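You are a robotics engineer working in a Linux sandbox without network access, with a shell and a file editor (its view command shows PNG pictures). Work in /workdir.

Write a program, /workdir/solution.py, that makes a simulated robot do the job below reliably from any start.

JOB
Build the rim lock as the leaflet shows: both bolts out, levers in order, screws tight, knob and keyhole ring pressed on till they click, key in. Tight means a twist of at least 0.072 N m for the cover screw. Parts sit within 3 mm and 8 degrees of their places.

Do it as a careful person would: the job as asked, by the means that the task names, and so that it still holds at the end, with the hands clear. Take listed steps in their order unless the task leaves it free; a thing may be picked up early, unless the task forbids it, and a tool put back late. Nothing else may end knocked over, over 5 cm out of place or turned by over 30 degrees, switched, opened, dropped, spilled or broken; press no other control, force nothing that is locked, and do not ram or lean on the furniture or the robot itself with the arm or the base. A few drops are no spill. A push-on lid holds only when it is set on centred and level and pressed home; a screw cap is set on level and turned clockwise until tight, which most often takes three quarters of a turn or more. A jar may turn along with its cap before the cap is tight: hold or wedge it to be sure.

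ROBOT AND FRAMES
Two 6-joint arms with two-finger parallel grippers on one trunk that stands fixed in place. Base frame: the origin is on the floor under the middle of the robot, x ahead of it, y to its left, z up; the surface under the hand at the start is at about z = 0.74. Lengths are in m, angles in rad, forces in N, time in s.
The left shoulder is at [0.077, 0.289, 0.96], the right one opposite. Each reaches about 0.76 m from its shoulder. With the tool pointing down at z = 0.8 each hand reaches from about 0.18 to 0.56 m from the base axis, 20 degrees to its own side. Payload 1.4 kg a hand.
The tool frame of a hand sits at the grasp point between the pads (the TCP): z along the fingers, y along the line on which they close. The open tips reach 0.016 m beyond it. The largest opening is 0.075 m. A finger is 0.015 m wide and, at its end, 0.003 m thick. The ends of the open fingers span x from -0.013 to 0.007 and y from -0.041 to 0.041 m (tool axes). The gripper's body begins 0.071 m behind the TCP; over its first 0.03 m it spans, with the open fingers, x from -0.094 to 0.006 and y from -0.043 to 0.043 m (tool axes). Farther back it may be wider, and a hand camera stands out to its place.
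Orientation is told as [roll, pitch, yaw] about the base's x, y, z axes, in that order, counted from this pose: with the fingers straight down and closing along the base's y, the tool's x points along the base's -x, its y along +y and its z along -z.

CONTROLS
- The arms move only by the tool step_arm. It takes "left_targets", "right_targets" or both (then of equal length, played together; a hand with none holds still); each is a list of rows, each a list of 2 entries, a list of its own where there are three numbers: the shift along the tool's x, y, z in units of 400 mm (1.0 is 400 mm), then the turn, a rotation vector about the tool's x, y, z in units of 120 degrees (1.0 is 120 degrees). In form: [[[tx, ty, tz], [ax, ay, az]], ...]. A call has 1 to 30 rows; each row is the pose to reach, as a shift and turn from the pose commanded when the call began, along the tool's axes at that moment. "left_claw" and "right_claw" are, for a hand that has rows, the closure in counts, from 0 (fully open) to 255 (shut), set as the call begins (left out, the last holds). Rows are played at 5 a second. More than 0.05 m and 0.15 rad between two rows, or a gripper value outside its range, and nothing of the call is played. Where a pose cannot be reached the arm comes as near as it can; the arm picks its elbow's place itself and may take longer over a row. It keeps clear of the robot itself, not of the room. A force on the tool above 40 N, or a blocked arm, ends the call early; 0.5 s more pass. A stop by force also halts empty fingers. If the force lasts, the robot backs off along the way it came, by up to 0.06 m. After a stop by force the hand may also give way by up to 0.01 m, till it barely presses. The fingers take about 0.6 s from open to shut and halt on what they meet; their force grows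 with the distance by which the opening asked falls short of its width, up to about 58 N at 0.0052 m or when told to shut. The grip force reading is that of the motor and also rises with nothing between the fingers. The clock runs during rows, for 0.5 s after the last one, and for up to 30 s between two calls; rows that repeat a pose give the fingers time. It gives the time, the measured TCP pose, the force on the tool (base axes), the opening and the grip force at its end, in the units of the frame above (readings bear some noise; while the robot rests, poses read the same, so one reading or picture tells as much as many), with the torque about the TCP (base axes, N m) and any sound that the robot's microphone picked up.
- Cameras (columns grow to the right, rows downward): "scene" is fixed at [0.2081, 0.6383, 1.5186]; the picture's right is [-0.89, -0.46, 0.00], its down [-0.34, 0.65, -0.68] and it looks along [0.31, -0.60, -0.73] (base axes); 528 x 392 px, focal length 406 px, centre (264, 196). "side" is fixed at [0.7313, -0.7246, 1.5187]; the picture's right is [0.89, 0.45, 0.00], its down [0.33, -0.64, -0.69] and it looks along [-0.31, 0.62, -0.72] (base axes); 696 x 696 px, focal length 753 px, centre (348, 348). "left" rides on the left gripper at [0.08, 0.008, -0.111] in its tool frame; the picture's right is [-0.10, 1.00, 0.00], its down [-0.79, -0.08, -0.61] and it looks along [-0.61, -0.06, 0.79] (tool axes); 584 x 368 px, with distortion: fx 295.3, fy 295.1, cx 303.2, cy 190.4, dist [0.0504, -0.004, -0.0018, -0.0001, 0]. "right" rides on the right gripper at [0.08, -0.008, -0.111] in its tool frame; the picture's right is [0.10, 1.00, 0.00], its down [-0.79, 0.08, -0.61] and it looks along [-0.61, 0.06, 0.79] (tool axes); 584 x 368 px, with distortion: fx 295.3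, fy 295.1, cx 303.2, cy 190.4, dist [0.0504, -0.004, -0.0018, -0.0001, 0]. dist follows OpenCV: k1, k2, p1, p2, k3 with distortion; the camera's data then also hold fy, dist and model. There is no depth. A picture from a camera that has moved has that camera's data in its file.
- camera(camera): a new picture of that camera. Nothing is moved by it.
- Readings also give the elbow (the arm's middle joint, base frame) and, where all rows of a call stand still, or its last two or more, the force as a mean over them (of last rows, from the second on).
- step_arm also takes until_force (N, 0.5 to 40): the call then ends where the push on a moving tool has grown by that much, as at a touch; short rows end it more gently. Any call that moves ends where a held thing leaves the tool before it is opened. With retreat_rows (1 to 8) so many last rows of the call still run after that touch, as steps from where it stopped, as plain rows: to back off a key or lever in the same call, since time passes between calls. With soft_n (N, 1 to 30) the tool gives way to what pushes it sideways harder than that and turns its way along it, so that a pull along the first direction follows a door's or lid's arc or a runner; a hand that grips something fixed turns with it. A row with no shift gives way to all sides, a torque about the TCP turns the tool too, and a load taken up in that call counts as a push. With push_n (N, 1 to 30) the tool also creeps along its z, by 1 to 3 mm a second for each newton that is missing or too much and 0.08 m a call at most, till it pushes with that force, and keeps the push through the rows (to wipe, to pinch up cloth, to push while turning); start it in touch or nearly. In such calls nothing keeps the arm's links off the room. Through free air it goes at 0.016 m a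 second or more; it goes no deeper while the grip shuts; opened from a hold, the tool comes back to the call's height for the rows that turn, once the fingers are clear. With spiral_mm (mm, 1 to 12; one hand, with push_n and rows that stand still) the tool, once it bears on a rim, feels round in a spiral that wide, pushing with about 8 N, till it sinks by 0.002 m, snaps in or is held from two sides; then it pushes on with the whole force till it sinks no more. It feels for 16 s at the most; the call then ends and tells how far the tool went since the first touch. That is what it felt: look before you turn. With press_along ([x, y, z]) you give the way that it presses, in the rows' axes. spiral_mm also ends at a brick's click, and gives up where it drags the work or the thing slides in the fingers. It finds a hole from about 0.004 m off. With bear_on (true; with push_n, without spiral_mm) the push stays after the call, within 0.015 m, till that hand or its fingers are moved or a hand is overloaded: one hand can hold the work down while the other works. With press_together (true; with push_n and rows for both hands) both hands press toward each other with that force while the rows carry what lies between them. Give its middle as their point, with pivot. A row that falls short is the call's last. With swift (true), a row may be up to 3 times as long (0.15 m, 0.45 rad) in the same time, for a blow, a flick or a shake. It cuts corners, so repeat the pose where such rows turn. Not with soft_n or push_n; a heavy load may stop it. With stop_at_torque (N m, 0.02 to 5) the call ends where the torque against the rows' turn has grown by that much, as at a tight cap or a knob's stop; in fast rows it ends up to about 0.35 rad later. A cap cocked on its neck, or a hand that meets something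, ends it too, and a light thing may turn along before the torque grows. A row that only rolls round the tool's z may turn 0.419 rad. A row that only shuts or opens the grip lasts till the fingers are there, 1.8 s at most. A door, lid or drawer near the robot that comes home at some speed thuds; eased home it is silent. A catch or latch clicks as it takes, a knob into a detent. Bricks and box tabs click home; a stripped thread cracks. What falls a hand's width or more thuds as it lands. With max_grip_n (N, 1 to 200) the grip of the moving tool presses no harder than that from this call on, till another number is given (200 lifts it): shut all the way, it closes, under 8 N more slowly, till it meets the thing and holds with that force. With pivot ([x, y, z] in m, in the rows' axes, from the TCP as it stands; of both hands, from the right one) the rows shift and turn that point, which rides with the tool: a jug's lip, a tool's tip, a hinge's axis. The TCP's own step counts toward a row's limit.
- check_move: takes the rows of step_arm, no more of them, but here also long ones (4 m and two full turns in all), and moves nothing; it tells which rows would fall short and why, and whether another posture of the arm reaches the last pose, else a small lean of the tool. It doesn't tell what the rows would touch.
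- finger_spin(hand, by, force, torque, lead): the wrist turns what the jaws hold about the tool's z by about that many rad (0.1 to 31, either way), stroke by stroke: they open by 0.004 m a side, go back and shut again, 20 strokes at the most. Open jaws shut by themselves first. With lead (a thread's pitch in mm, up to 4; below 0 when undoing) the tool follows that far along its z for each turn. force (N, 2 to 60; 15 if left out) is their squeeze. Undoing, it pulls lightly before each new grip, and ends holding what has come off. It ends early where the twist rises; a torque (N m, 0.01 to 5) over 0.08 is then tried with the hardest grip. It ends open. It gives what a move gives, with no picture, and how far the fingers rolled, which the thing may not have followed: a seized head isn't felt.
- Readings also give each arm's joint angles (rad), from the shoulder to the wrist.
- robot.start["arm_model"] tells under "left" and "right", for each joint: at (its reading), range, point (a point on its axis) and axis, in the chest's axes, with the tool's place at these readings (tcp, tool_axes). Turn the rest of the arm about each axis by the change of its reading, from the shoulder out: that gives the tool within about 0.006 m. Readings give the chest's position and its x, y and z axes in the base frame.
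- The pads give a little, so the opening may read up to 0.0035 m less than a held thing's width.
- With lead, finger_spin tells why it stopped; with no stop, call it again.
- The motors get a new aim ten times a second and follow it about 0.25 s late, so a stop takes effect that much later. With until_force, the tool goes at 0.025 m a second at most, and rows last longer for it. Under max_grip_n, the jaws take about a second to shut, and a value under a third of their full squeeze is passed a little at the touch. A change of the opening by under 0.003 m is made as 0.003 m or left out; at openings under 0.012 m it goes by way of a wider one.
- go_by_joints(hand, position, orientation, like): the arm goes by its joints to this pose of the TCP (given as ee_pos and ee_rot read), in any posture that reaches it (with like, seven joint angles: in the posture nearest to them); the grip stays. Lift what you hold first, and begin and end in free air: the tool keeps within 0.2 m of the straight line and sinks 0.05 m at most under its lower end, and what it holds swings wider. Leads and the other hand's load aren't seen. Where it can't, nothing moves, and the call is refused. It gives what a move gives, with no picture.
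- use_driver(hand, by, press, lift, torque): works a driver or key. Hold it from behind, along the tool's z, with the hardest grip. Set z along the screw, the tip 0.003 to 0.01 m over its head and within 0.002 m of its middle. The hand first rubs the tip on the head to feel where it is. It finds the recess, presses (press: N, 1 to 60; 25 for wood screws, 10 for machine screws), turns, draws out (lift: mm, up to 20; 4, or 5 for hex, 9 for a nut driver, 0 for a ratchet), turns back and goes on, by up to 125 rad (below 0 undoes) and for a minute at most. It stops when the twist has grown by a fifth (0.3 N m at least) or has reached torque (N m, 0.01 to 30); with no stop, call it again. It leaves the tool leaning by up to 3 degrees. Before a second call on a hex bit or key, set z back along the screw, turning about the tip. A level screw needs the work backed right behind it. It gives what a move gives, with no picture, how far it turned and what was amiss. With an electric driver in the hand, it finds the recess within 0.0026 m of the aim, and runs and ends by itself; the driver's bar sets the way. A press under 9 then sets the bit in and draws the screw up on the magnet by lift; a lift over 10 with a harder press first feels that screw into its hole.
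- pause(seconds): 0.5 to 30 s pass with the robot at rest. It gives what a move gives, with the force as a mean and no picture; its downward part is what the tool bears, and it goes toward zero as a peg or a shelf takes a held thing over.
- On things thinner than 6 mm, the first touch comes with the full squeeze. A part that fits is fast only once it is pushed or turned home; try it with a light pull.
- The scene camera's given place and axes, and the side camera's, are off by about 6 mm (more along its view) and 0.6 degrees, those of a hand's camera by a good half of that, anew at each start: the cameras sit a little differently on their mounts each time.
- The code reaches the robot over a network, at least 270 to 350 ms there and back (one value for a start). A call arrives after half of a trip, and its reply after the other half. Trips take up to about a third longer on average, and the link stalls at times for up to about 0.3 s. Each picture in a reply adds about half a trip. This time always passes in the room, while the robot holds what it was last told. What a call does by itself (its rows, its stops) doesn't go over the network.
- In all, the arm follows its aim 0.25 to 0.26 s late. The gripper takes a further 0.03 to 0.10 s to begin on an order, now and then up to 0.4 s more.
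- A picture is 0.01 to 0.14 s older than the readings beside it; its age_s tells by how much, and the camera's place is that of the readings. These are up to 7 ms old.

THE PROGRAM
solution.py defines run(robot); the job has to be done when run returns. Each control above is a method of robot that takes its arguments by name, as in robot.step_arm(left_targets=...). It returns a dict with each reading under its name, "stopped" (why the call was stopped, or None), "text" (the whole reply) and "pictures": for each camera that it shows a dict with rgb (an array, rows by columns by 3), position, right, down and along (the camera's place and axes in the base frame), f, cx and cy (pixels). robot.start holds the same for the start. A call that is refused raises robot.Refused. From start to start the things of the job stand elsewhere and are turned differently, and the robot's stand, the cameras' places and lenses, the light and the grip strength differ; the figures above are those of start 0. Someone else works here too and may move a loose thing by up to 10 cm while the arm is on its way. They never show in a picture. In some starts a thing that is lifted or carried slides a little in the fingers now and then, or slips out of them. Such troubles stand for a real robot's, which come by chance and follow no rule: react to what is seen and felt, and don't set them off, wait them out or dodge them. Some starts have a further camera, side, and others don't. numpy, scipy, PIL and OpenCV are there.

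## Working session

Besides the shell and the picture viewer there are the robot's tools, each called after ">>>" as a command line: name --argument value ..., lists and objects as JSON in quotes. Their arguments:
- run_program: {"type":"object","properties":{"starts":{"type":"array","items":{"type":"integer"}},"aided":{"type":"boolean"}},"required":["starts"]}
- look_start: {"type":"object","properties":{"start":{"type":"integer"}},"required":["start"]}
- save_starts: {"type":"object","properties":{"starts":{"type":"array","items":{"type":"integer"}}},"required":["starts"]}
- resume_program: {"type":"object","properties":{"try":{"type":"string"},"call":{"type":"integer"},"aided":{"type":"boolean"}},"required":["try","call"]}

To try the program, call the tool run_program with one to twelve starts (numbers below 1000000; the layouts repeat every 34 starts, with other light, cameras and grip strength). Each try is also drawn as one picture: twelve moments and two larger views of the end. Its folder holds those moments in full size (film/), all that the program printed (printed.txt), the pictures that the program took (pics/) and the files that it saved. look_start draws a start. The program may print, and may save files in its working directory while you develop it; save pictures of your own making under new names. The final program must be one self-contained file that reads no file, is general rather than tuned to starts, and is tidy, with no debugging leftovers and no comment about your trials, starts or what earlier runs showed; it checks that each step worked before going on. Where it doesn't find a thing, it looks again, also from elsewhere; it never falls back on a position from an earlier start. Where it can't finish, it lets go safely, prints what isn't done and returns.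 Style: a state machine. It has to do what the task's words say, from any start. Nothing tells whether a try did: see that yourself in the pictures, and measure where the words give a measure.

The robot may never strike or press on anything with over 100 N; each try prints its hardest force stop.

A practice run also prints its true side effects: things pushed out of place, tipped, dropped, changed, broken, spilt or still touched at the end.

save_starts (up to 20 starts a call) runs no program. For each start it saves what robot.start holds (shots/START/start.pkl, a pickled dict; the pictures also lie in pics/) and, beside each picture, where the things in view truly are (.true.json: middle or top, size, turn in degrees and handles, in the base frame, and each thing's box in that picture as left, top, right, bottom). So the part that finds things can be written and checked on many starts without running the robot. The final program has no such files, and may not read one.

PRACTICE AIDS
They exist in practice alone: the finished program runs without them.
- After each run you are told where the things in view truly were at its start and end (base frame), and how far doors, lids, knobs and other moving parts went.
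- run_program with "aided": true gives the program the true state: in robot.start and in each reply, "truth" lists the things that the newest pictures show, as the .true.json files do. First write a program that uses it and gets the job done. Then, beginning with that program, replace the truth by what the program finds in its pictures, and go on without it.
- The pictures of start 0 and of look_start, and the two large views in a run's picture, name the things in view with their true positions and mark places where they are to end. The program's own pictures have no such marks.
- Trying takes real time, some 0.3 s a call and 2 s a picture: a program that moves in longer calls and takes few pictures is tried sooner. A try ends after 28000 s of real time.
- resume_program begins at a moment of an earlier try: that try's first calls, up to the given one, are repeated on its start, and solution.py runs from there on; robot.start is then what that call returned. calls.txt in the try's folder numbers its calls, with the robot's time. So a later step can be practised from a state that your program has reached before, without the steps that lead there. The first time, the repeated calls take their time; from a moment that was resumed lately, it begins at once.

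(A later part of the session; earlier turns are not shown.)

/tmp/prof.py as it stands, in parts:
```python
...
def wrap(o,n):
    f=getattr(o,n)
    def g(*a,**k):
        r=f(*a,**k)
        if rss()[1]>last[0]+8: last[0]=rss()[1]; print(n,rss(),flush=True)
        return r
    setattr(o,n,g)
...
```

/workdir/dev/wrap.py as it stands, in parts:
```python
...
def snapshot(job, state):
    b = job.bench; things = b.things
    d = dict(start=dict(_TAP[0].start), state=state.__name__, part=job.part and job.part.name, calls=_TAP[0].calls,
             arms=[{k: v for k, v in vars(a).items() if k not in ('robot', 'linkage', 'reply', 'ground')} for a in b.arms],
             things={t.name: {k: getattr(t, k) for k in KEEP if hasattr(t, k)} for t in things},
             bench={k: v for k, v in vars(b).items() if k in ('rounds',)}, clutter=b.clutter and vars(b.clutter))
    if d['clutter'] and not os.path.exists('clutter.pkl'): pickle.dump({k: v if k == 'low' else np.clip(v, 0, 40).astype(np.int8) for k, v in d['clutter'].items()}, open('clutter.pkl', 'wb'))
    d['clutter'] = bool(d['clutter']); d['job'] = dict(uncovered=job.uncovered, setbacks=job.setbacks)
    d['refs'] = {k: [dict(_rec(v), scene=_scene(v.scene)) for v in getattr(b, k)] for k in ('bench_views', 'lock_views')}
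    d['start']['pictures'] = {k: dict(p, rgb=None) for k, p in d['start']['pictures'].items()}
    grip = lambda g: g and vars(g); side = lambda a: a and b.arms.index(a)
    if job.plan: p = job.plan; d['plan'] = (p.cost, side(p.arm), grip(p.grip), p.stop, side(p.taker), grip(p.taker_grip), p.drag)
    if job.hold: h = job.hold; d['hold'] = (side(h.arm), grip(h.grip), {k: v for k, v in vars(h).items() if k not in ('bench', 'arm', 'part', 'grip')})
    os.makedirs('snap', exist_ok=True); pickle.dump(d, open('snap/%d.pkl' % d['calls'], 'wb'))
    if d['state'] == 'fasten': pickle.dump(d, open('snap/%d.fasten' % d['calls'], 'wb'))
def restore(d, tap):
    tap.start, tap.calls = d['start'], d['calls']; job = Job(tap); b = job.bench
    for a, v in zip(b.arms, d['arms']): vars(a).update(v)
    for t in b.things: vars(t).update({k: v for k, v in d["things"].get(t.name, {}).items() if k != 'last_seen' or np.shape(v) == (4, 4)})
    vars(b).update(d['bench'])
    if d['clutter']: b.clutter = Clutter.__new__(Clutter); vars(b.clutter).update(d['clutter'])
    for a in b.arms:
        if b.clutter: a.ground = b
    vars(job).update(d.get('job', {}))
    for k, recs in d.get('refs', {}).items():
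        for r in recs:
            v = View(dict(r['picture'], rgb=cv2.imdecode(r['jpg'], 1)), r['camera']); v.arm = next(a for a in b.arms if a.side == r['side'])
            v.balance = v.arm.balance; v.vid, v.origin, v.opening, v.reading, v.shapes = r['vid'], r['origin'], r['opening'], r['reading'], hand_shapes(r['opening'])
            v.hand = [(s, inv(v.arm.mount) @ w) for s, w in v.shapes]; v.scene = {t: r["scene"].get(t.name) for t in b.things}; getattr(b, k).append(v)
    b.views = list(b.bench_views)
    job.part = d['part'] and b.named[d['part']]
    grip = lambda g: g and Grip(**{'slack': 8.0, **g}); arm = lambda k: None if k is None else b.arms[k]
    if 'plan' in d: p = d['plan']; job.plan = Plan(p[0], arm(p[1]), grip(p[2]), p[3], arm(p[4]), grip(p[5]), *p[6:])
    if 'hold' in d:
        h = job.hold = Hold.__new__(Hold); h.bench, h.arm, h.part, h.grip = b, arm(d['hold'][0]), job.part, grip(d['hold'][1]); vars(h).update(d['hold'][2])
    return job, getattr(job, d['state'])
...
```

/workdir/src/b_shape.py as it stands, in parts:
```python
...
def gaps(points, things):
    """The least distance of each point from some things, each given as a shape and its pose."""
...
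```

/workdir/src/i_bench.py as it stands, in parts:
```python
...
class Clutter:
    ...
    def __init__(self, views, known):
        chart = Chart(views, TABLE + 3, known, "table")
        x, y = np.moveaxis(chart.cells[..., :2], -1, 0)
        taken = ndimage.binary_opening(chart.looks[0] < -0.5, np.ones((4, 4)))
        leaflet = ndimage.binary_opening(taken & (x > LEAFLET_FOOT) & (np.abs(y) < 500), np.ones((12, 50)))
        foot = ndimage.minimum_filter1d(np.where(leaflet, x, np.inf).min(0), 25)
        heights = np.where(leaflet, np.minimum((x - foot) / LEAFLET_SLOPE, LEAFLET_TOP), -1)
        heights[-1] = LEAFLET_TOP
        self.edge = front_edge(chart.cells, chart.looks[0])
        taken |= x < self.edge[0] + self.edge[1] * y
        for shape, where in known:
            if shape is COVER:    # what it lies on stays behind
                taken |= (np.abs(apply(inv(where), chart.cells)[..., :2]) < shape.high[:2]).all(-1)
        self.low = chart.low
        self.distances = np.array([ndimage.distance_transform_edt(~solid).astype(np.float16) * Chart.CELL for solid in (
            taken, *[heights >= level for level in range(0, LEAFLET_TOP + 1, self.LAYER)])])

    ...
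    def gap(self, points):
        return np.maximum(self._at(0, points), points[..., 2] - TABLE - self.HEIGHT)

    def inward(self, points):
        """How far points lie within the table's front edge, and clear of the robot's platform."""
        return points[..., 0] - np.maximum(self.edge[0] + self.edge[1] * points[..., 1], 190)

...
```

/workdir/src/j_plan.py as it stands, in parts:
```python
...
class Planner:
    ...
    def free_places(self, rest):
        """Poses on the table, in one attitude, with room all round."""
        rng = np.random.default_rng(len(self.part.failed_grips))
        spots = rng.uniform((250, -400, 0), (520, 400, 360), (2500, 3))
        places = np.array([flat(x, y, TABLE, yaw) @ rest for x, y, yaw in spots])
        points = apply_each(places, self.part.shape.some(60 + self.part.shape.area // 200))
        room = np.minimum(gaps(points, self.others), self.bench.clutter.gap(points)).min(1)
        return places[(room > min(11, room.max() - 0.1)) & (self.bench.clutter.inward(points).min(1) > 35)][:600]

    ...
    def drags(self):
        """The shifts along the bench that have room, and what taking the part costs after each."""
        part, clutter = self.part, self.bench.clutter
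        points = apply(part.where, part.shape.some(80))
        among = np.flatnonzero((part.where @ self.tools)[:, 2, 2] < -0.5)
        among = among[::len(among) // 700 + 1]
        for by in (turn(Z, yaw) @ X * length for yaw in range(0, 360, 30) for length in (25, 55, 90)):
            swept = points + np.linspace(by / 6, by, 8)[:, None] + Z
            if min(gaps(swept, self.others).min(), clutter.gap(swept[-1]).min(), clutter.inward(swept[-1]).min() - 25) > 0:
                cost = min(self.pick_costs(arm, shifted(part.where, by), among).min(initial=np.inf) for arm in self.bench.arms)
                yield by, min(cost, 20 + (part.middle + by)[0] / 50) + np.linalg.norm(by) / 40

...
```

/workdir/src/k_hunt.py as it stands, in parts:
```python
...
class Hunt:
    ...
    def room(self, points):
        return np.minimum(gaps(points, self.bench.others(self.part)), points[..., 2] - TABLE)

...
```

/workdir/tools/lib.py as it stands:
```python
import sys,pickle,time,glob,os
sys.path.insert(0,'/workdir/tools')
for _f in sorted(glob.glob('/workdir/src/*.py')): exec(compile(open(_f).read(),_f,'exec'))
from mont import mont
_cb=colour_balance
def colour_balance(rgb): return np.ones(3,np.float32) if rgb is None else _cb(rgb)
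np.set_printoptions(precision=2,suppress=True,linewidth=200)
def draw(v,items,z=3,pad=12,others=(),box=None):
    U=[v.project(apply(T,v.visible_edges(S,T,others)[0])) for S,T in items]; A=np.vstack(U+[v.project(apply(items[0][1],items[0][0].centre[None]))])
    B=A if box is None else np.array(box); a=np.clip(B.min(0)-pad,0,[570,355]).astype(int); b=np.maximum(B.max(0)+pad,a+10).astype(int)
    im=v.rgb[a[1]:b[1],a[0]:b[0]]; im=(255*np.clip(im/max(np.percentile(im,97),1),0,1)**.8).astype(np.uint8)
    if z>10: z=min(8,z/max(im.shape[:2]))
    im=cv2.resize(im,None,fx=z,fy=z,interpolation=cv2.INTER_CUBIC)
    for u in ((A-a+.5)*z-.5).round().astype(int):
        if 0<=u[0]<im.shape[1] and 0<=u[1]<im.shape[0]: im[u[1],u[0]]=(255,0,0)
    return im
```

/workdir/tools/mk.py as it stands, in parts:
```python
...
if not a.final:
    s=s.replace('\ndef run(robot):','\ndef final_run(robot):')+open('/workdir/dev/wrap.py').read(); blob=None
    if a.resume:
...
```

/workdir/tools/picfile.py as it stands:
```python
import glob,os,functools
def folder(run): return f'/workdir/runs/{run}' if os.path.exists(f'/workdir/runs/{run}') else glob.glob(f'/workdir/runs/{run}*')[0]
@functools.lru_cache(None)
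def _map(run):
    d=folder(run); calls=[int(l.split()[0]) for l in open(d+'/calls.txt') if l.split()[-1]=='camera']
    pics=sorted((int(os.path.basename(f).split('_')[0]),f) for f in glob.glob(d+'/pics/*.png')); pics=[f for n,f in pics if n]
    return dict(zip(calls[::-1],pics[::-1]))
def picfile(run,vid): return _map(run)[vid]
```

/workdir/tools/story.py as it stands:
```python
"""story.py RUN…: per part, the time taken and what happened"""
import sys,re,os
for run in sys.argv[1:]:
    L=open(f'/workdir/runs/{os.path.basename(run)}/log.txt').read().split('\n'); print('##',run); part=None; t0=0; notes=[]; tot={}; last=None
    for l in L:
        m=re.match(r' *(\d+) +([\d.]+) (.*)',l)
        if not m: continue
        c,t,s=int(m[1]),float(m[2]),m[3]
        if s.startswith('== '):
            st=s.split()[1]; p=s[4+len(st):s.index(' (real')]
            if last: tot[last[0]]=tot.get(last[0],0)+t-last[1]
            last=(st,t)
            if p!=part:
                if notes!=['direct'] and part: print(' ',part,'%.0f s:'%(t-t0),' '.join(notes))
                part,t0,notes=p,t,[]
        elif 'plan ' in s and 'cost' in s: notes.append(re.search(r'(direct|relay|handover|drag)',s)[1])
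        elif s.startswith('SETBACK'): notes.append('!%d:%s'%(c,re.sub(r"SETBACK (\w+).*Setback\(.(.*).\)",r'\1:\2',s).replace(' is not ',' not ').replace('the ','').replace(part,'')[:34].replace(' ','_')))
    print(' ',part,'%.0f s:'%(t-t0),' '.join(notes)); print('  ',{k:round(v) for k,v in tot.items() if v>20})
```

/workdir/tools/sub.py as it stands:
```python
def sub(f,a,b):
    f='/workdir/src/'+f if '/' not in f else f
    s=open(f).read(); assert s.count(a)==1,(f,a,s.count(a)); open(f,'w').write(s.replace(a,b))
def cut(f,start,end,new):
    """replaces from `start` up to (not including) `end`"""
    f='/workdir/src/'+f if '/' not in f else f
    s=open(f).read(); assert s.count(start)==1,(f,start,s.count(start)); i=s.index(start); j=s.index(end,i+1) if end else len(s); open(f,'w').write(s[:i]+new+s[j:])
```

View /tmp/a.png

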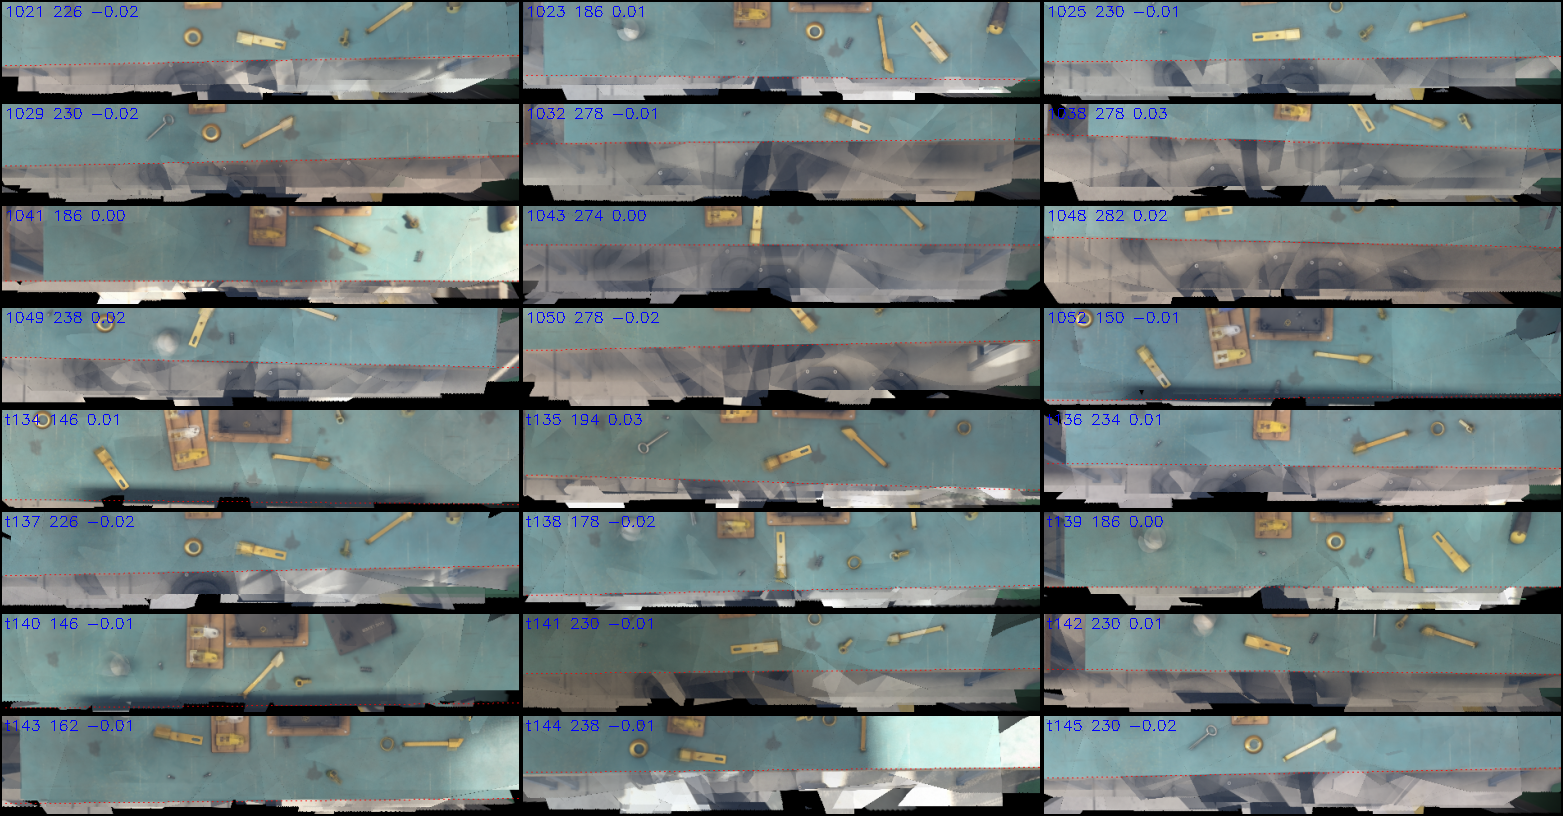

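```bash
cd /workdir && export OMP_NUM_THREADS=1 && python3 - <<'E'
import sys; sys.path.insert(0,'tools')
from sub import *
sub('src/i_bench.py','''        """How far points lie within the table's front edge, and clear of the robot's platform."""
        return points[..., 0] - np.maximum(self.edge[0] + self.edge[1] * points[..., 1], 190)''','''        """How far points lie within the table's front edge."""
        return points[..., 0] - self.edge[0] - self.edge[1] * points[..., 1]''')
sub('src/i_bench.py','''        taken |= x < self.edge[0] + self.edge[1] * y
''','''        taken |= self.inward(chart.cells) < 0
''')
sub('src/j_plan.py','''        return places[(room > min(11, room.max() - 0.1)) & (self.bench.clutter.inward(points).min(1) > 35)][:600]''',
'''        room[np.minimum(clutter.inward(points) - 35, points[..., 0] - 225).min(1) < 0] = -np.inf
        return places[room > min(11, room.max() - 0.1)][:600]''')
sub('src/j_plan.py','''        rng = np.random.default_rng(len(self.part.failed_grips))
        spots''','''        rng, clutter = np.random.default_rng(len(self.part.failed_grips)), self.bench.clutter
        spots''')
sub('src/j_plan.py','''self.others), self.bench.clutter.gap(points)).min(1)
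        room[''','''self.others), clutter.gap(points)).min(1)
        room[''')
sub('src/j_plan.py','''            if min(gaps(swept, self.others).min(), clutter.gap(swept[-1]).min(), clutter.inward(swept[-1]).min() - 25) > 0:''',
'''            room = np.min([clutter.gap(swept[-1]), clutter.inward(swept[-1]) - 20, swept[-1, :, 0] - 215])
            if min(gaps(swept, self.others).min(), room) > 0:''')
sub('dev/wrap.py',"v if k == 'low' else","v if k in ('low', 'edge') else")
sub('dev/wrap.py',"vars(b.clutter).update(d['clutter'])","vars(b.clutter).update({'edge': (130, 0), **d['clutter']})")
sub('tools/snap.py',"vars(b.clutter).update(d['clutter'])","vars(b.clutter).update({'edge':(130,0),**d['clutter']})")
E
cat tools/oldclutter.py; python3 tools/story.py 051_start1023 051_start1038 051_start1041 051_start1049 051_start1050 | cut -c1-210 | head -230
```

```text
import numpy as np
from scipy import ndimage
def upgrade(c):
    if 'distances' in c: return c
    taken=c['to_any']<=0; x=c['low'][0]+2.0*np.arange(taken.shape[0])[:,None]+0*taken; y=c['low'][1]+2.0*np.arange(taken.shape[1])[None]+0*taken
    leaflet=ndimage.binary_opening(taken&(x>560)&(np.abs(y)<500),np.ones((12,50))); foot=ndimage.minimum_filter1d(np.where(leaflet,x,np.inf).min(0),25)
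    h=np.where(leaflet,np.minimum((x-foot)/.55,270),-1); h[-1]=270
    return dict(low=c['low'],distances=np.array([np.clip(ndimage.distance_transform_edt(~s)*2,0,40) for s in (taken,*[h>=l for l in range(0,271,12)])],np.int8))
## 051_start1023
  None 488 s: 
  white lever 170 s: direct !372:fit:stopped_in_row_11_(right_hand) direct
  spring 593 s: direct !540:check:_not_seen_in_its_place !558:choose:no_hand_can_get_at_ !576:choose:no_hand_can_get_at_ !594:choose:no_hand_can_get_at_ !612:choose:no_hand_can_get_at_ !630:choose:no_hand_can_g
   {'survey': 488, 'pick': 350, 'fit': 304, 'check': 165, 'recover': 178, 'find': 364}
## 051_start1038
  None 547 s: 
  green lever 129 s: relay direct
  spring 198 s: direct !522:fit:_not_in_fingers_as_it_should_b direct !569:check:_not_seen_in_its_place
  first screw 1667 s: relay !640:pick:_not_where_it_was !865:find:_was_not_found relay direct
  second screw 485 s: relay direct
  spindle 169 s: relay direct
  knob 195 s: relay direct
  key 270 s: handover !1664:hand_over:fingers_missed_ handover
  None 6 s: 
   {'survey': 547, 'pick': 914, 'fit': 559, 'check': 290, 'set_down': 149, 'recover': 26, 'find': 1272, 'screw_down': 599, 'press_home': 61, 'hand_over': 81}
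## 051_start1041
  None 518 s: 
  first screw 909 s: relay direct
  spindle 2992 s: direct !1070:fit:_sits_badly_in_fingers direct !1085:pick:_not_where_it_was direct !1137:check:_not_seen_in_its_place !1285:find:right_hand_fell_short_of_a_po drag !1424:drag:_not_where_it_was
   {'survey': 518, 'pick': 620, 'fit': 436, 'check': 226, 'set_down': 43, 'screw_down': 1204, 'recover': 27, 'find': 2050, 'drag': 85}
## 051_start1049
  None 457 s: 
  green lever 122 s: relay direct
  follower 191 s: direct !453:fit:stopped_in_row_5_(left_hand):_ direct
  spring 216 s: direct !551:check:_not_seen_in_its_place direct
  cover 149 s: relay direct
  first screw 423 s: relay direct
  key 153 s: handover
  None 7 s: 
   {'survey': 457, 'pick': 827, 'fit': 625, 'check': 247, 'set_down': 64, 'find': 87, 'screw_down': 477, 'press_home': 61, 'hand_over': 61}
## 051_start1050
  None 615 s: 
  green lever 412 s: relay !328:pick:fingers_missed_ relay !366:pick:something_is_in_way_of_left_h relay direct !421:pick:_not_where_it_was direct
  latch 134 s: direct !554:fit:_sits_badly_in_fingers direct
  spring 833 s: relay direct !696:check:_not_seen_in_its_place direct !754:fit:stopped_in_row_2_(right_hand): direct !792:pick:something_is_in_way_of_right_ !816:choose:no_hand_can_get_at_ relay direct !906:che
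  first screw 614 s: relay direct
  second screw 6482 s: relay !1435:find:_was_not_found direct !1456:pick:fingers_missed_ direct !1673:pick:fingers_missed_ direct !1888:pick:fingers_missed_ !2092:find:_was_not_found direct !2304:pick:_not_wher
   {'survey': 615, 'pick': 1027, 'fit': 486, 'check': 184, 'recover': 121, 'find': 6649, 'set_down': 105, 'screw_down': 375, 'drag': 51}
```

```bash
cd /workdir && export OMP_NUM_THREADS=1 && sed -i "s/def upgrade(c):/def upgrade(c):/" tools/oldclutter.py && grep -n "EXAMINE\|convinc\|== find\|== check\|SUSP" runs/051_start1041/log.txt | awk -F: '$1>0' | tail -60 | cut -c1-230; sed -n 1,60p tools/ev.py
```

```text
803:1130 3017.2 == check spindle (real 8322 s, cpu 240 s, 327 MB)
814:1140 3036.9 == find spindle (real 8334 s, cpu 241 s, 327 MB)
821:1150 3058.8    EXAMINE [308.0 -86.0 752.0]
828:1156 3071.6    EXAMINE [362.0 -90.0 752.0]
835:1162 3085.3    EXAMINE [652.0 -248.0 752.0]
860:1227 3240.9    EXAMINE [318.0 -42.0 752.0]
866:1235 3264.5    EXAMINE [378.0 -42.0 752.0]
871:1243 3293.6    EXAMINE [558.0 -394.0 752.0]
889:1285 3398.3 == find spindle (real 8595 s, cpu 285 s, 347 MB)
891:1285 3398.3    EXAMINE [562.0 -488.0 752.0]
896:1294 3420.9    EXAMINE [436.0 -42.0 752.0]
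901:1300 3438.6    EXAMINE [496.0 -42.0 752.0]
907:1306 3455.2    EXAMINE [236.0 -660.0 752.0]
912:1313 3478.4    EXAMINE [796.0 -452.0 752.0]
937:1385 3653.7    EXAMINE [197.2 38.1 766.8]
942:1391 3669.8    EXAMINE [218.4 504.8 767.0]
948:1397 3686.2    EXAMINE [252.0 -208.0 752.0]
954:1404 3705.5    EXAMINE [564.0 -492.0 752.0]
959:1411 3729.0    EXAMINE [650.0 -196.0 752.0]
974:1427 3783.6 == find spindle (real 8915 s, cpu 350 s, 358 MB)
980:1436 3811.2    EXAMINE [178.0 257.6 752.0]
986:1444 3836.4    EXAMINE [294.0 -6.4 752.0]
992:1452 3861.1    EXAMINE [520.0 -376.4 752.0]
1020:1520 4016.5    EXAMINE [318.0 -42.0 752.0]
1026:1528 4039.8    EXAMINE [376.0 -42.0 752.0]
1031:1536 4066.8    EXAMINE [436.0 -40.0 752.0]
1057:1607 4221.0    EXAMINE [176.0 14.0 752.0]
1062:1615 4251.9    EXAMINE [176.0 130.0 752.0]
1067:1621 4267.6    EXAMINE [174.0 -136.0 752.0]
1080:1640 4334.4 == find spindle (real 9311 s, cpu 407 s, 367 MB)
1085:1649 4361.6    EXAMINE [294.0 -4.7 752.0]
1091:1657 4386.0    EXAMINE [512.0 -4.7 752.0]
1114:1681 4455.5 == find spindle (real 9392 s, cpu 419 s, 367 MB)
1121:1690 4487.2    EXAMINE [436.0 -44.3 752.0]
1127:1698 4511.8    EXAMINE [378.0 -40.3 752.0]
1132:1704 4526.3    EXAMINE [428.0 -116.3 752.0]
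1162:1771 4690.2    EXAMINE [498.0 -42.0 752.0]
1168:1780 4717.4    EXAMINE [320.0 -40.0 752.0]
1173:1787 4737.6    EXAMINE [546.0 -386.0 752.0]
1196:1842 4865.7 == find spindle (real 9676 s, cpu 466 s, 367 MB)
1198:1842 4865.7    EXAMINE [560.0 -492.0 752.0]
1204:1853 4896.8    EXAMINE [692.0 -454.0 752.0]
1209:1859 4914.0    EXAMINE [742.0 -452.0 752.0]
1234:1926 5071.9    EXAMINE [341.4 505.2 767.0]
1239:1932 5088.6    EXAMINE [680.2 306.8 767.0]
1245:1939 5113.6    EXAMINE [648.0 -70.0 752.0]
1251:1947 5143.2    EXAMINE [252.0 -210.0 752.0]
1256:1953 5160.5    EXAMINE [180.0 -40.0 752.0]
1267:1968 5208.3 == find spindle (real 9916 s, cpu 516 s, 367 MB)
1272:1977 5235.8    EXAMINE [318.0 -40.2 752.0]
1277:1983 5249.6    EXAMINE [430.0 -116.2 752.0]
1288:1997 5296.4    EXAMINE [376.0 -42.2 752.0]
1312:2060 5451.2    EXAMINE [436.0 -42.0 752.0]
1318:2069 5479.0    EXAMINE [496.0 -42.0 752.0]
1323:2075 5495.0    EXAMINE [546.0 -386.0 752.0]
1349:2150 5671.2    EXAMINE [182.7 -12.5 767.0]
1355:2159 5704.6    EXAMINE [194.3 73.4 766.9]
1362:2167 5731.3    EXAMINE [254.0 -206.0 752.0]
1368:2174 5750.4    EXAMINE [178.0 12.0 752.0]
1374:2182 5776.5    EXAMINE [176.0 -208.0 752.0]
from lib import *
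from picfile import picfile
def folder(run): return f'/workdir/runs/{run}' if os.path.exists(f'/workdir/runs/{run}') else glob.glob(f'/workdir/runs/{run}*')[0]
class Lazy(View):
    def __init__(s,r,run):
        s.file=picfile(r['origin'] or run,r['vid']); s._rgb=None; View.__init__(s,r['picture'],r['camera'])
        s.side,s.opening,s.mount,s.reading,s.vid=r['side'],r['opening'],r['mount'],r['reading'],r['vid']; s.shapes=hand_shapes(s.opening); s.hand=[(a,inv(s.mount)@w) for a,w in s.shapes]; s.tool=s.camera@inv(s.mount)
    @property
    def rgb(s):
        if s._rgb is None: s._rgb=cv2.imread(s.file)[:,:,::-1].copy()
        return s._rgb
    @rgb.setter
    def rgb(s,v): pass
def events(run,more=None):
    f=open(folder(run)+'/events.pkl','rb'); V={}; F=[]
    while True:
        try: e=pickle.load(f)
        except Exception: break
        if e[0]=='view': V[e[1]['vid']]=Lazy(e[1],run)
        elif e[0]=='fit':
            _,kind,ids,sh,others,guess,found,score,call=e; G=globals(); o=R(); o.kind,o.views,o.name,o.shape,o.guess,o.found,o.score,o.call=kind,[V[i] for i in ids],sh,G.get(sh),guess,found,score,call
            o.others=[(G[s],w) for s,w in others if s]; F.append(o)
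        elif more is not None: more.append((e,dict(V)))
    return V,F
class R: pass
def show(run,picks,size=520,cols=3,guess=False):
    """picks: list of 'vid' or 'vid:SHAPE' (crop round that shape); all fits of the view are drawn"""
    V,F=events(run); ims=[]; labels=[]
    for p in picks:
        vid,*rest=str(p).split(':'); v=V[int(vid)]; fs=[f for f in F if v.vid in [u.vid for u in f.views]]
        items=[(f.shape,f.guess if guess else f.found) for f in fs]; box=None; pad=12
        if rest and rest[0]=='all': box=[(0,0),(583,367)]
        elif rest and rest[0][0].isdigit(): b=list(map(int,rest[0].split(','))); box=[b[:2],b[2:]]; pad=0
        elif rest:
            f=next(f for f in fs if f.name==rest[0]); box=v.project(apply(f.found,f.shape.skin)); box=np.clip(box,0,[583,367]); pad=22
        U=[(w:=next(u for u in f.views if u.vid==v.vid)).project(apply(T,w.visible_edges(f.shape,T,f.others)[0])) for f,(S,T) in zip(fs,items)]
        B=np.vstack(U) if box is None else np.array(box); 
        if not len(B): B=np.array([(0,0),(583,367)])
        a=np.clip(B.min(0)-pad,0,[570,355]).astype(int); b=np.maximum(B.max(0)+pad,a+10).astype(int)
        im=v.rgb[a[1]:b[1],a[0]:b[0]]; im=(255*np.clip(im/max(np.percentile(im,97),1),0,1)**.7).astype(np.uint8); z=size/max(im.shape[:2])
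        im=cv2.resize(im,None,fx=z,fy=z,interpolation=cv2.INTER_CUBIC)
        for A,c in zip(U,[(255,0,0),(0,255,0),(0,255,255),(255,0,255),(255,255,0)]*3):
            for u in ((A-a+.5)*z-.5).round().astype(int):
                if 0<=u[0]<im.shape[1] and 0<=u[1]<im.shape[0]: im[u[1],u[0]]=c
        ims.append(im); labels.append('v%s '%vid+' '.join('%s %.2f'%(f.name[:5],f.score) for f in fs))
    mont(ims,cols,labels=labels)
if __name__=='__main__':
    a=sys.argv[2:]; kw={k:int(v) for k,v in (x.split('=') for x in a if '=' in x)}
    show(sys.argv[1],[x for x in a if '=' not in x],**kw)
```

```bash
cd /workdir && cat dev/wrap.py
```

```text
# ================================================================ development wrapper
import zlib, pickle, time, io, os, traceback
VERBOSE = False; _T0 = time.time()
_TRIM = __import__('ctypes').CDLL('libc.so.6').malloc_trim
class Tap:
    def __init__(s, robot, calls=0): s.r, s.start, s.calls, s.t, s.last = robot, robot.start, calls, 0.0, None
    def __getattr__(s, name):
        def call(**kw):
            _TRIM(0); out = getattr(s.r, name)(**kw); s.calls += 1; s.t = out.get('time', s.t); s.last = out
            odd = [l for l in out.get('text', '').split('\n') if l and not l.startswith(('left_', 'right_', 'chest', 'time', 'stops so far', 'left joints allow', 'right joints allow'))]
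            if odd and name != 'camera': say('   <%s %s> %s' % (name, {k: v for k, v in kw.items() if 'targets' not in k and k != 'press_along'}, ' | '.join(odd)[:500]), {k: out[k] for k in out if 'sound' in k})
            return out
        return call
_LOG = open('log.txt', 'w'); _EV = open('events.pkl', 'wb'); _TAP = [None]; _JOB = [None]; _N = [0]
def say(*a):
    t = _TAP[0]; print('%4d %6.1f' % (t.calls, t.t), *a, file=_LOG, flush=True)
def f1(v): return '[' + ' '.join('%.1f' % x for x in v) + ']'
def tw(t): return f1(t[:3]) + f1(np.degrees(t[3:]))
def _name(shape): return next((k for k, v in globals().items() if v is shape), None)
def _rec(v): return dict(vid=v.vid, origin=getattr(v, 'origin', None), picture=dict(v.picture, rgb=None), camera=v.camera, side=v.arm.side, opening=v.opening, mount=v.arm.mount, reading=v.reading)
def _vid(v):
    pickle.dump(('view', _rec(v)), _EV); return v.vid
_look = Arm.look
def look(self):
    v = _look(self); v.vid, v.opening = _TAP[0].calls, self.opening; return v
Arm.look = look
_scene = lambda d: {t.name: w for t, w in d.items()}
_add, _examine, _convincing, _suspects = Hunt.add, Hunt.examine, Hunt.convincing, Hunt.suspects
def add(self, view, before=None):
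    pickle.dump(('add', self.part.name, _vid(view), before and _vid(before), before and _scene(before.scene), {t.name: t.where for t in self.bench.things}, _TAP[0].calls), _EV); _EV.flush()
    self.views = getattr(self, 'views', []) + [view.vid]
    return _add(self, view, before)
def examine(self, spot):
    say('   EXAMINE', f1(spot)); self.fits = []; n = len(self.finds); r = _examine(self, spot)
    pickle.dump(('examine', self.part.name, list(getattr(self, 'views', [])), spot, self.part.where, self.fits, _TAP[0].calls), _EV); _EV.flush()
    say('   fits', ' '.join('%.2f' % s for s, _ in self.fits), 'views', getattr(self, 'views', [])[-8:], '->', r, [('%.2f' % w, f1(apply(p, self.part.shape.centre)), np.round(p[2, :3], 2).tolist()) for w, p in self.finds[n:]]); return r
_hfit = Hunt.fit
def hfit(self, views, guess):
    r = _hfit(self, views, guess); self.fits.append(r); return r
def convincing(self, score, agreement):
    say('   CONVINCING', self.part.name, 'score %.2f agreement %.2f' % (score, agreement)); return _convincing(self, score, agreement)
def suspects(self):
    r = _suspects(self); say('   suspects', *[f1(s[:2]) for s in r[:6]], 'last', f1(self.last)); return r
Hunt.add, Hunt.examine, Hunt.convincing, Hunt.suspects, Hunt.fit = add, examine, convincing, suspects, hfit
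_step = Job.step
def step(self, state):
    def traced():
        try: return state()
        except Exception as e:
            say('SETBACK', state.__name__, self.part and self.part.name, repr(e) if isinstance(e, Setback) else traceback.format_exc()); raise
    traced.__name__ = state.__name__
    return _step(self, traced)
Job.step = step
_press = Arm.press
def press(self):
    t = self.tool; _press(self); say('    pressed', self.clicked, tw(twist_between(t, self.tool, 10 * Z)))
Arm.press = press
_tp = Arm.try_play
def try_play(self, aims, **k):
    r = _tp(self, aims, **k); F = np.array(self.reply[self.side + '_wrist_force'])
    if np.linalg.norm(F) > 12: say('      force', f1(F))
    return r
Arm.try_play = try_play
def _fit(kind, views, shape, others, guess, found, score):
    ids = [_vid(v) for v in views]
    pickle.dump(('fit', kind, ids, _name(shape), [(_name(s), w) for s, w in others], guess, found, score, _TAP[0].calls), _EV); _EV.flush()
    say('   %s v%s %s score %.2f moved %s' % (kind, ids, _name(shape), score, tw(twist_between(guess, found, shape.centre))))
_track = track
def track(match, guess, *a, **k):
    s, f = _track(match, guess, *a, **k); _fit('track', match.views, match.shape, match.others, guess, f, s); return s, f
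_ease = Arm.ease
def ease(self, target, *onward, **k):
    _ease(self, target, *onward, **k); say('      ease', 'onward' * bool(onward), tw(twist_between((target, *onward)[-1], self.tool, TIPS)))
Arm.ease = ease
_land = Arm.land
def land(self, target, *a):
    c = _TAP[0].calls; _land(self, target, *a); say('    landed in', _TAP[0].calls - c, tw(twist_between(target, self.tool, 16 * Z)))
Arm.land = land
_tap, _push, _feel, _line = Hold.tap, Hold.push, Hold.feel_in, Hold.line_up
def tap(self, home, spot, rim, swing):
    r = _tap(self, home, spot, rim, swing); say('     tap', f1(spot), 'rim %.1f swing %.1f' % (rim, swing), '->', f1(r)); return r
def push(self, home, start):
    r = _push(self, home, start); say('     push ->', f1(r)); return r
def feel_in(self, home):
    c = _TAP[0].calls; r = _feel(self, home); say('    FEEL', self.part.name, r, 'calls', _TAP[0].calls - c, tw(twist_between(home, self.where, self.part.tip))); return r
def line_up(self, home):
    c = _TAP[0].calls; _line(self, home); say('    lined up in', _TAP[0].calls - c, f1(self.offset(home) @ home[:3, :3]))
Hold.tap, Hold.push, Hold.feel_in, Hold.line_up = tap, push, feel_in, line_up
_travel = Arm.travel
def travel(self, target):
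    t = _TAP[0].t; _travel(self, target); say('    travel %s %.1f s' % (self.side, _TAP[0].t - t), tw(twist_between(target, self.tool, (0, 0, 0))))
Arm.travel = travel
_so = Arm.set_opening
def set_opening(self, width, *a):
    t = self.tool; _so(self, width, *a); say('    opening %s %.1f -> %.1f' % (self.side, width, self.opening), 'tool went', f1((self.tool - t)[:3, 3]))
Arm.set_opening = set_opening
_cb = colour_balance
def colour_balance(rgb): return np.ones(3, np.float32) if rgb is None else _cb(rgb)
KEEP = ('where', 'tumbled', 'fitted', 'failed_grips', 'fast', 'last_seen', 'found_at')
def snapshot(job, state):
    b = job.bench; things = b.things
    d = dict(start=dict(_TAP[0].start), state=state.__name__, part=job.part and job.part.name, calls=_TAP[0].calls,
             arms=[{k: v for k, v in vars(a).items() if k not in ('robot', 'linkage', 'reply', 'ground')} for a in b.arms],
             things={t.name: {k: getattr(t, k) for k in KEEP if hasattr(t, k)} for t in things},
             bench={k: v for k, v in vars(b).items() if k in ('rounds',)}, clutter=b.clutter and vars(b.clutter))
    if d['clutter'] and not os.path.exists('clutter.pkl'): pickle.dump({k: v if k in ('low', 'edge') else np.clip(v, 0, 40).astype(np.int8) for k, v in d['clutter'].items()}, open('clutter.pkl', 'wb'))
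    d['clutter'] = bool(d['clutter']); d['job'] = dict(uncovered=job.uncovered, setbacks=job.setbacks)
    d['refs'] = {k: [dict(_rec(v), scene=_scene(v.scene)) for v in getattr(b, k)] for k in ('bench_views', 'lock_views')}
    d['start']['pictures'] = {k: dict(p, rgb=None) for k, p in d['start']['pictures'].items()}
    grip = lambda g: g and vars(g); side = lambda a: a and b.arms.index(a)
    if job.plan: p = job.plan; d['plan'] = (p.cost, side(p.arm), grip(p.grip), p.stop, side(p.taker), grip(p.taker_grip), p.drag)
    if job.hold: h = job.hold; d['hold'] = (side(h.arm), grip(h.grip), {k: v for k, v in vars(h).items() if k not in ('bench', 'arm', 'part', 'grip')})
    os.makedirs('snap', exist_ok=True); pickle.dump(d, open('snap/%d.pkl' % d['calls'], 'wb'))
    if d['state'] == 'fasten': pickle.dump(d, open('snap/%d.fasten' % d['calls'], 'wb'))
def restore(d, tap):
    tap.start, tap.calls = d['start'], d['calls']; job = Job(tap); b = job.bench
    for a, v in zip(b.arms, d['arms']): vars(a).update(v)
    for t in b.things: vars(t).update({k: v for k, v in d["things"].get(t.name, {}).items() if k != 'last_seen' or np.shape(v) == (4, 4)})
    vars(b).update(d['bench'])
    if d['clutter']: b.clutter = Clutter.__new__(Clutter); vars(b.clutter).update({'edge': (130, 0), **d['clutter']})
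    for a in b.arms:
        if b.clutter: a.ground = b
    vars(job).update(d.get('job', {}))
    for k, recs in d.get('refs', {}).items():
        for r in recs:
            v = View(dict(r['picture'], rgb=cv2.imdecode(r['jpg'], 1)), r['camera']); v.arm = next(a for a in b.arms if a.side == r['side'])
            v.balance = v.arm.balance; v.vid, v.origin, v.opening, v.reading, v.shapes = r['vid'], r['origin'], r['opening'], r['reading'], hand_shapes(r['opening'])
            v.hand = [(s, inv(v.arm.mount) @ w) for s, w in v.shapes]; v.scene = {t: r["scene"].get(t.name) for t in b.things}; getattr(b, k).append(v)
    b.views = list(b.bench_views)
    job.part = d['part'] and b.named[d['part']]
    grip = lambda g: g and Grip(**{'slack': 8.0, **g}); arm = lambda k: None if k is None else b.arms[k]
    if 'plan' in d: p = d['plan']; job.plan = Plan(p[0], arm(p[1]), grip(p[2]), p[3], arm(p[4]), grip(p[5]), *p[6:])
    if 'hold' in d:
        h = job.hold = Hold.__new__(Hold); h.bench, h.arm, h.part, h.grip = b, arm(d['hold'][0]), job.part, grip(d['hold'][1]); vars(h).update(d['hold'][2])
    return job, getattr(job, d['state'])
def run(robot):
    tap = _TAP[0] = Tap(robot); Tap.Refused = robot.Refused; t0 = time.time()
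    if RESUME: job, state = restore(pickle.loads(zlib.decompress(__import__('base64').b85decode(RESUME))), tap)
    else: job = Job(tap); state = job.survey
    _JOB[0] = job
    if START_STATE: state = getattr(job, START_STATE)
    while state:
        snapshot(job, state); name = state.__name__
        if STOP(job, name): break
        say('==', name, job.part and job.part.name, '(real %.0f s, cpu %.0f s, %d MB)' % (time.time() - t0, time.process_time(), __import__('resource').getrusage(0).ru_maxrss // 1024))
        try:
            state = job.step(state) if hasattr(job, 'step') else state()
        except Exception as e:
            say(traceback.format_exc()); print('EXC', name, job.part and job.part.name, repr(e)); break
        if name == 'choose' and job.plan and job.plan.arm:
            p = job.plan; tilt = lambda T: '%.0f°' % np.degrees(np.arccos(-T[2, 2]))
            say('   plan', p.arm.side, 'cost %.1f' % p.cost, 'width', p.grip.width, 'at', f1(job.part.middle), 'tilt', tilt(job.part.where @ p.grip.tool), 'drag ' + f1(p.drag) if p.drag is not None else 'handover' if p.taker else 'relay to ' + f1(p.stop[:3, 3]) if p.stop is not None else 'direct')
    print('calls', tap.calls, 'sim %.0f' % tap.t, 'real %.0f' % (time.time() - t0), 'fitted', sum(p.fitted for p in job.bench.parts))
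```

```bash
cd /workdir && export OMP_NUM_THREADS=1 && for r in runs/051_*; do echo $r $(cat $r/printed.txt | tail -2 | cut -c1-200); done; python3 tools/story.py 051_start1021 051_start1025 051_start1029 051_start1032 051_start1043 051_start1048 051_start1052 | cut -c1-330
```

```text
runs/051_start1021 pick: stopped in row 5 (left hand): the held thing left the tool; the commanded pose is now the measured one calls 1308 sim 3455 real 6116 fitted 17
runs/051_start1023 Not done: spring, cover, first screw, second screw, spindle, rose, keyhole ring, knob, key calls 760 sim 1869 real 2569 fitted 8
runs/051_start1025 Not done: yellow lever, green lever, blue lever, white lever, latch, follower, spring, cover, first screw, second screw, spindle, rose, keyhole ring, knob, key calls 2521 sim 6470 real 5491 fitted 2
runs/051_start1029 Not done: spring, cover, first screw, second screw, spindle, rose, keyhole ring, knob, key calls 3403 sim 8772 real 7202 fitted 8
runs/051_start1032 press_home: the keyhole ring did not click calls 1383 sim 3615 real 7109 fitted 17
runs/051_start1038 hand_over: the fingers missed the key calls 1749 sim 4505 real 6360 fitted 17
runs/051_start1041 find: the left hand fell short of a pose calls 2191 sim 5807 real 10336 fitted 12
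runs/051_start1043 pick: the spring is not where it was calls 1543 sim 3794 real 6773 fitted 17
runs/051_start1048 Not done: green lever, blue lever, white lever, latch, follower, spring, cover, first screw, second screw, spindle, rose, keyhole ring, knob, key calls 788 sim 2100 real 2465 fitted 3
runs/051_start1049 check: the spring is not seen in its place calls 1189 sim 2924 real 5169 fitted 17
runs/051_start1050 Not done: second screw, spindle, rose, keyhole ring, knob, key calls 3677 sim 9626 real 9308 fitted 11
runs/051_start1052 Not done: spring, cover, first screw, second screw, spindle, rose, keyhole ring, knob, key calls 2268 sim 6165 real 5575 fitted 8
## 051_start1021
  None 468 s: 
  deadbolt 229 s: direct !171:fit:stopped_in_row_5_(right_hand): handover
  green lever 332 s: relay !337:pick:fingers_missed_ handover !373:pick:stopped_in_row_5_(left_hand): relay direct
  first screw 448 s: relay direct
  second screw 603 s: relay direct
  key 159 s: handover
  None 5 s: 
   {'survey': 468, 'pick': 896, 'fit': 637, 'find': 124, 'hand_over': 108, 'check': 319, 'set_down': 57, 'screw_down': 730, 'press_home': 93}
## 051_start1025
  None 525 s: 
  yellow lever 547 s: direct !262:pick:stopped_in_row_6_(right_hand)
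  cover 67 s: relay
  yellow lever 5146 s: !661:find:_was_not_found !827:find:_was_not_found !1000:find:_was_not_found !1161:find:_was_not_found !1331:find:_was_not_found !1495:find:_was_not_found !1660:find:_was_not_found !1834:find:_was_not_found !1997:find:_was_not_found drag !2188:drag:_not_where_it_was !2354:find:_was_not_found !2517:find:_was
   {'survey': 525, 'pick': 132, 'fit': 76, 'check': 46, 'recover': 112, 'find': 5521, 'set_down': 28}
## 051_start1029
  None 620 s: 
  deadbolt 140 s: relay direct
  green lever 217 s: relay !352:pick:fingers_missed_ relay direct
  spring 1081 s: direct !783:pick:_not_where_it_was
  cover 61 s: relay
  spring 6165 s: !1208:find:_was_not_found !1416:find:_was_not_found direct !1625:pick:_not_where_it_was !1826:find:_was_not_found !1947:find:right_hand_fell_short_of_a_po direct !2091:pick:_not_where_it_was direct !2308:pick:_not_where_it_was direct !2531:pick:_not_where_it_was !2728:find:_was_not_found direct !2949:pick:finger
   {'survey': 620, 'pick': 589, 'set_down': 59, 'fit': 241, 'check': 138, 'recover': 79, 'find': 7030}
## 051_start1032
  None 615 s: 
  deadbolt 122 s: direct !204:pick:_not_where_it_was direct
  green lever 131 s: relay direct
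  second screw 816 s: relay direct
  spindle 176 s: relay direct
  keyhole ring 239 s: direct !1166:press_home:_did_not_click direct
  knob 196 s: relay direct
  key 184 s: handover
  None 12 s: 
   {'survey': 615, 'pick': 870, 'fit': 634, 'check': 270, 'set_down': 105, 'screw_down': 918, 'press_home': 99, 'hand_over': 66}
## 051_start1043
  None 496 s: 
  follower 236 s: direct !472:check:_not_seen_in_its_place direct
  spring 163 s: direct !534:pick:_not_where_it_was direct
  first screw 448 s: relay direct
  second screw 890 s: relay direct
  rose 158 s: drag direct
  key 231 s: handover
  None 7 s: 
   {'survey': 496, 'pick': 774, 'fit': 732, 'check': 378, 'find': 170, 'set_down': 45, 'screw_down': 997, 'drag': 26, 'press_home': 101, 'hand_over': 59}
## 051_start1048
  None 599 s: 
  red lever 367 s: relay !249:pick:fingers_missed_ relay !283:pick:fingers_missed_ relay direct
  green lever 987 s: relay !429:pick:fingers_missed_ relay !460:pick:something_is_in_way_of_left_h relay !492:pick:fingers_missed_ relay !524:pick:fingers_missed_ relay !556:pick:fingers_missed_ drag relay !610:pick:something_is_in_way_of_left_h relay !644:pick:fingers_missed_ relay !676:pick:fingers_missed_ drag relay !733:pick
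   {'survey': 599, 'pick': 686, 'fit': 87, 'check': 38, 'recover': 49, 'find': 544, 'drag': 68}
## 051_start1052
  None 478 s: 
  latch 144 s: relay direct
  spring 633 s: !482:choose:no_hand_can_get_at_ drag
  cover 58 s: relay
  spring 4202 s: !853:choose:no_hand_can_get_at_ !962:choose:no_hand_can_get_at_ !994:choose:no_hand_can_get_at_ !1220:choose:no_hand_can_get_at_ !1257:choose:no_hand_can_get_at_ !1484:find:_was_not_found !1701:choose:no_hand_can_get_at_ !1801:choose:no_hand_can_get_at_ !1999:choose:no_hand_can_get_at_ relay !2242:pick:something
   {'survey': 478, 'pick': 406, 'fit': 240, 'check': 193, 'set_down': 41, 'recover': 124, 'find': 4622, 'drag': 36}
```

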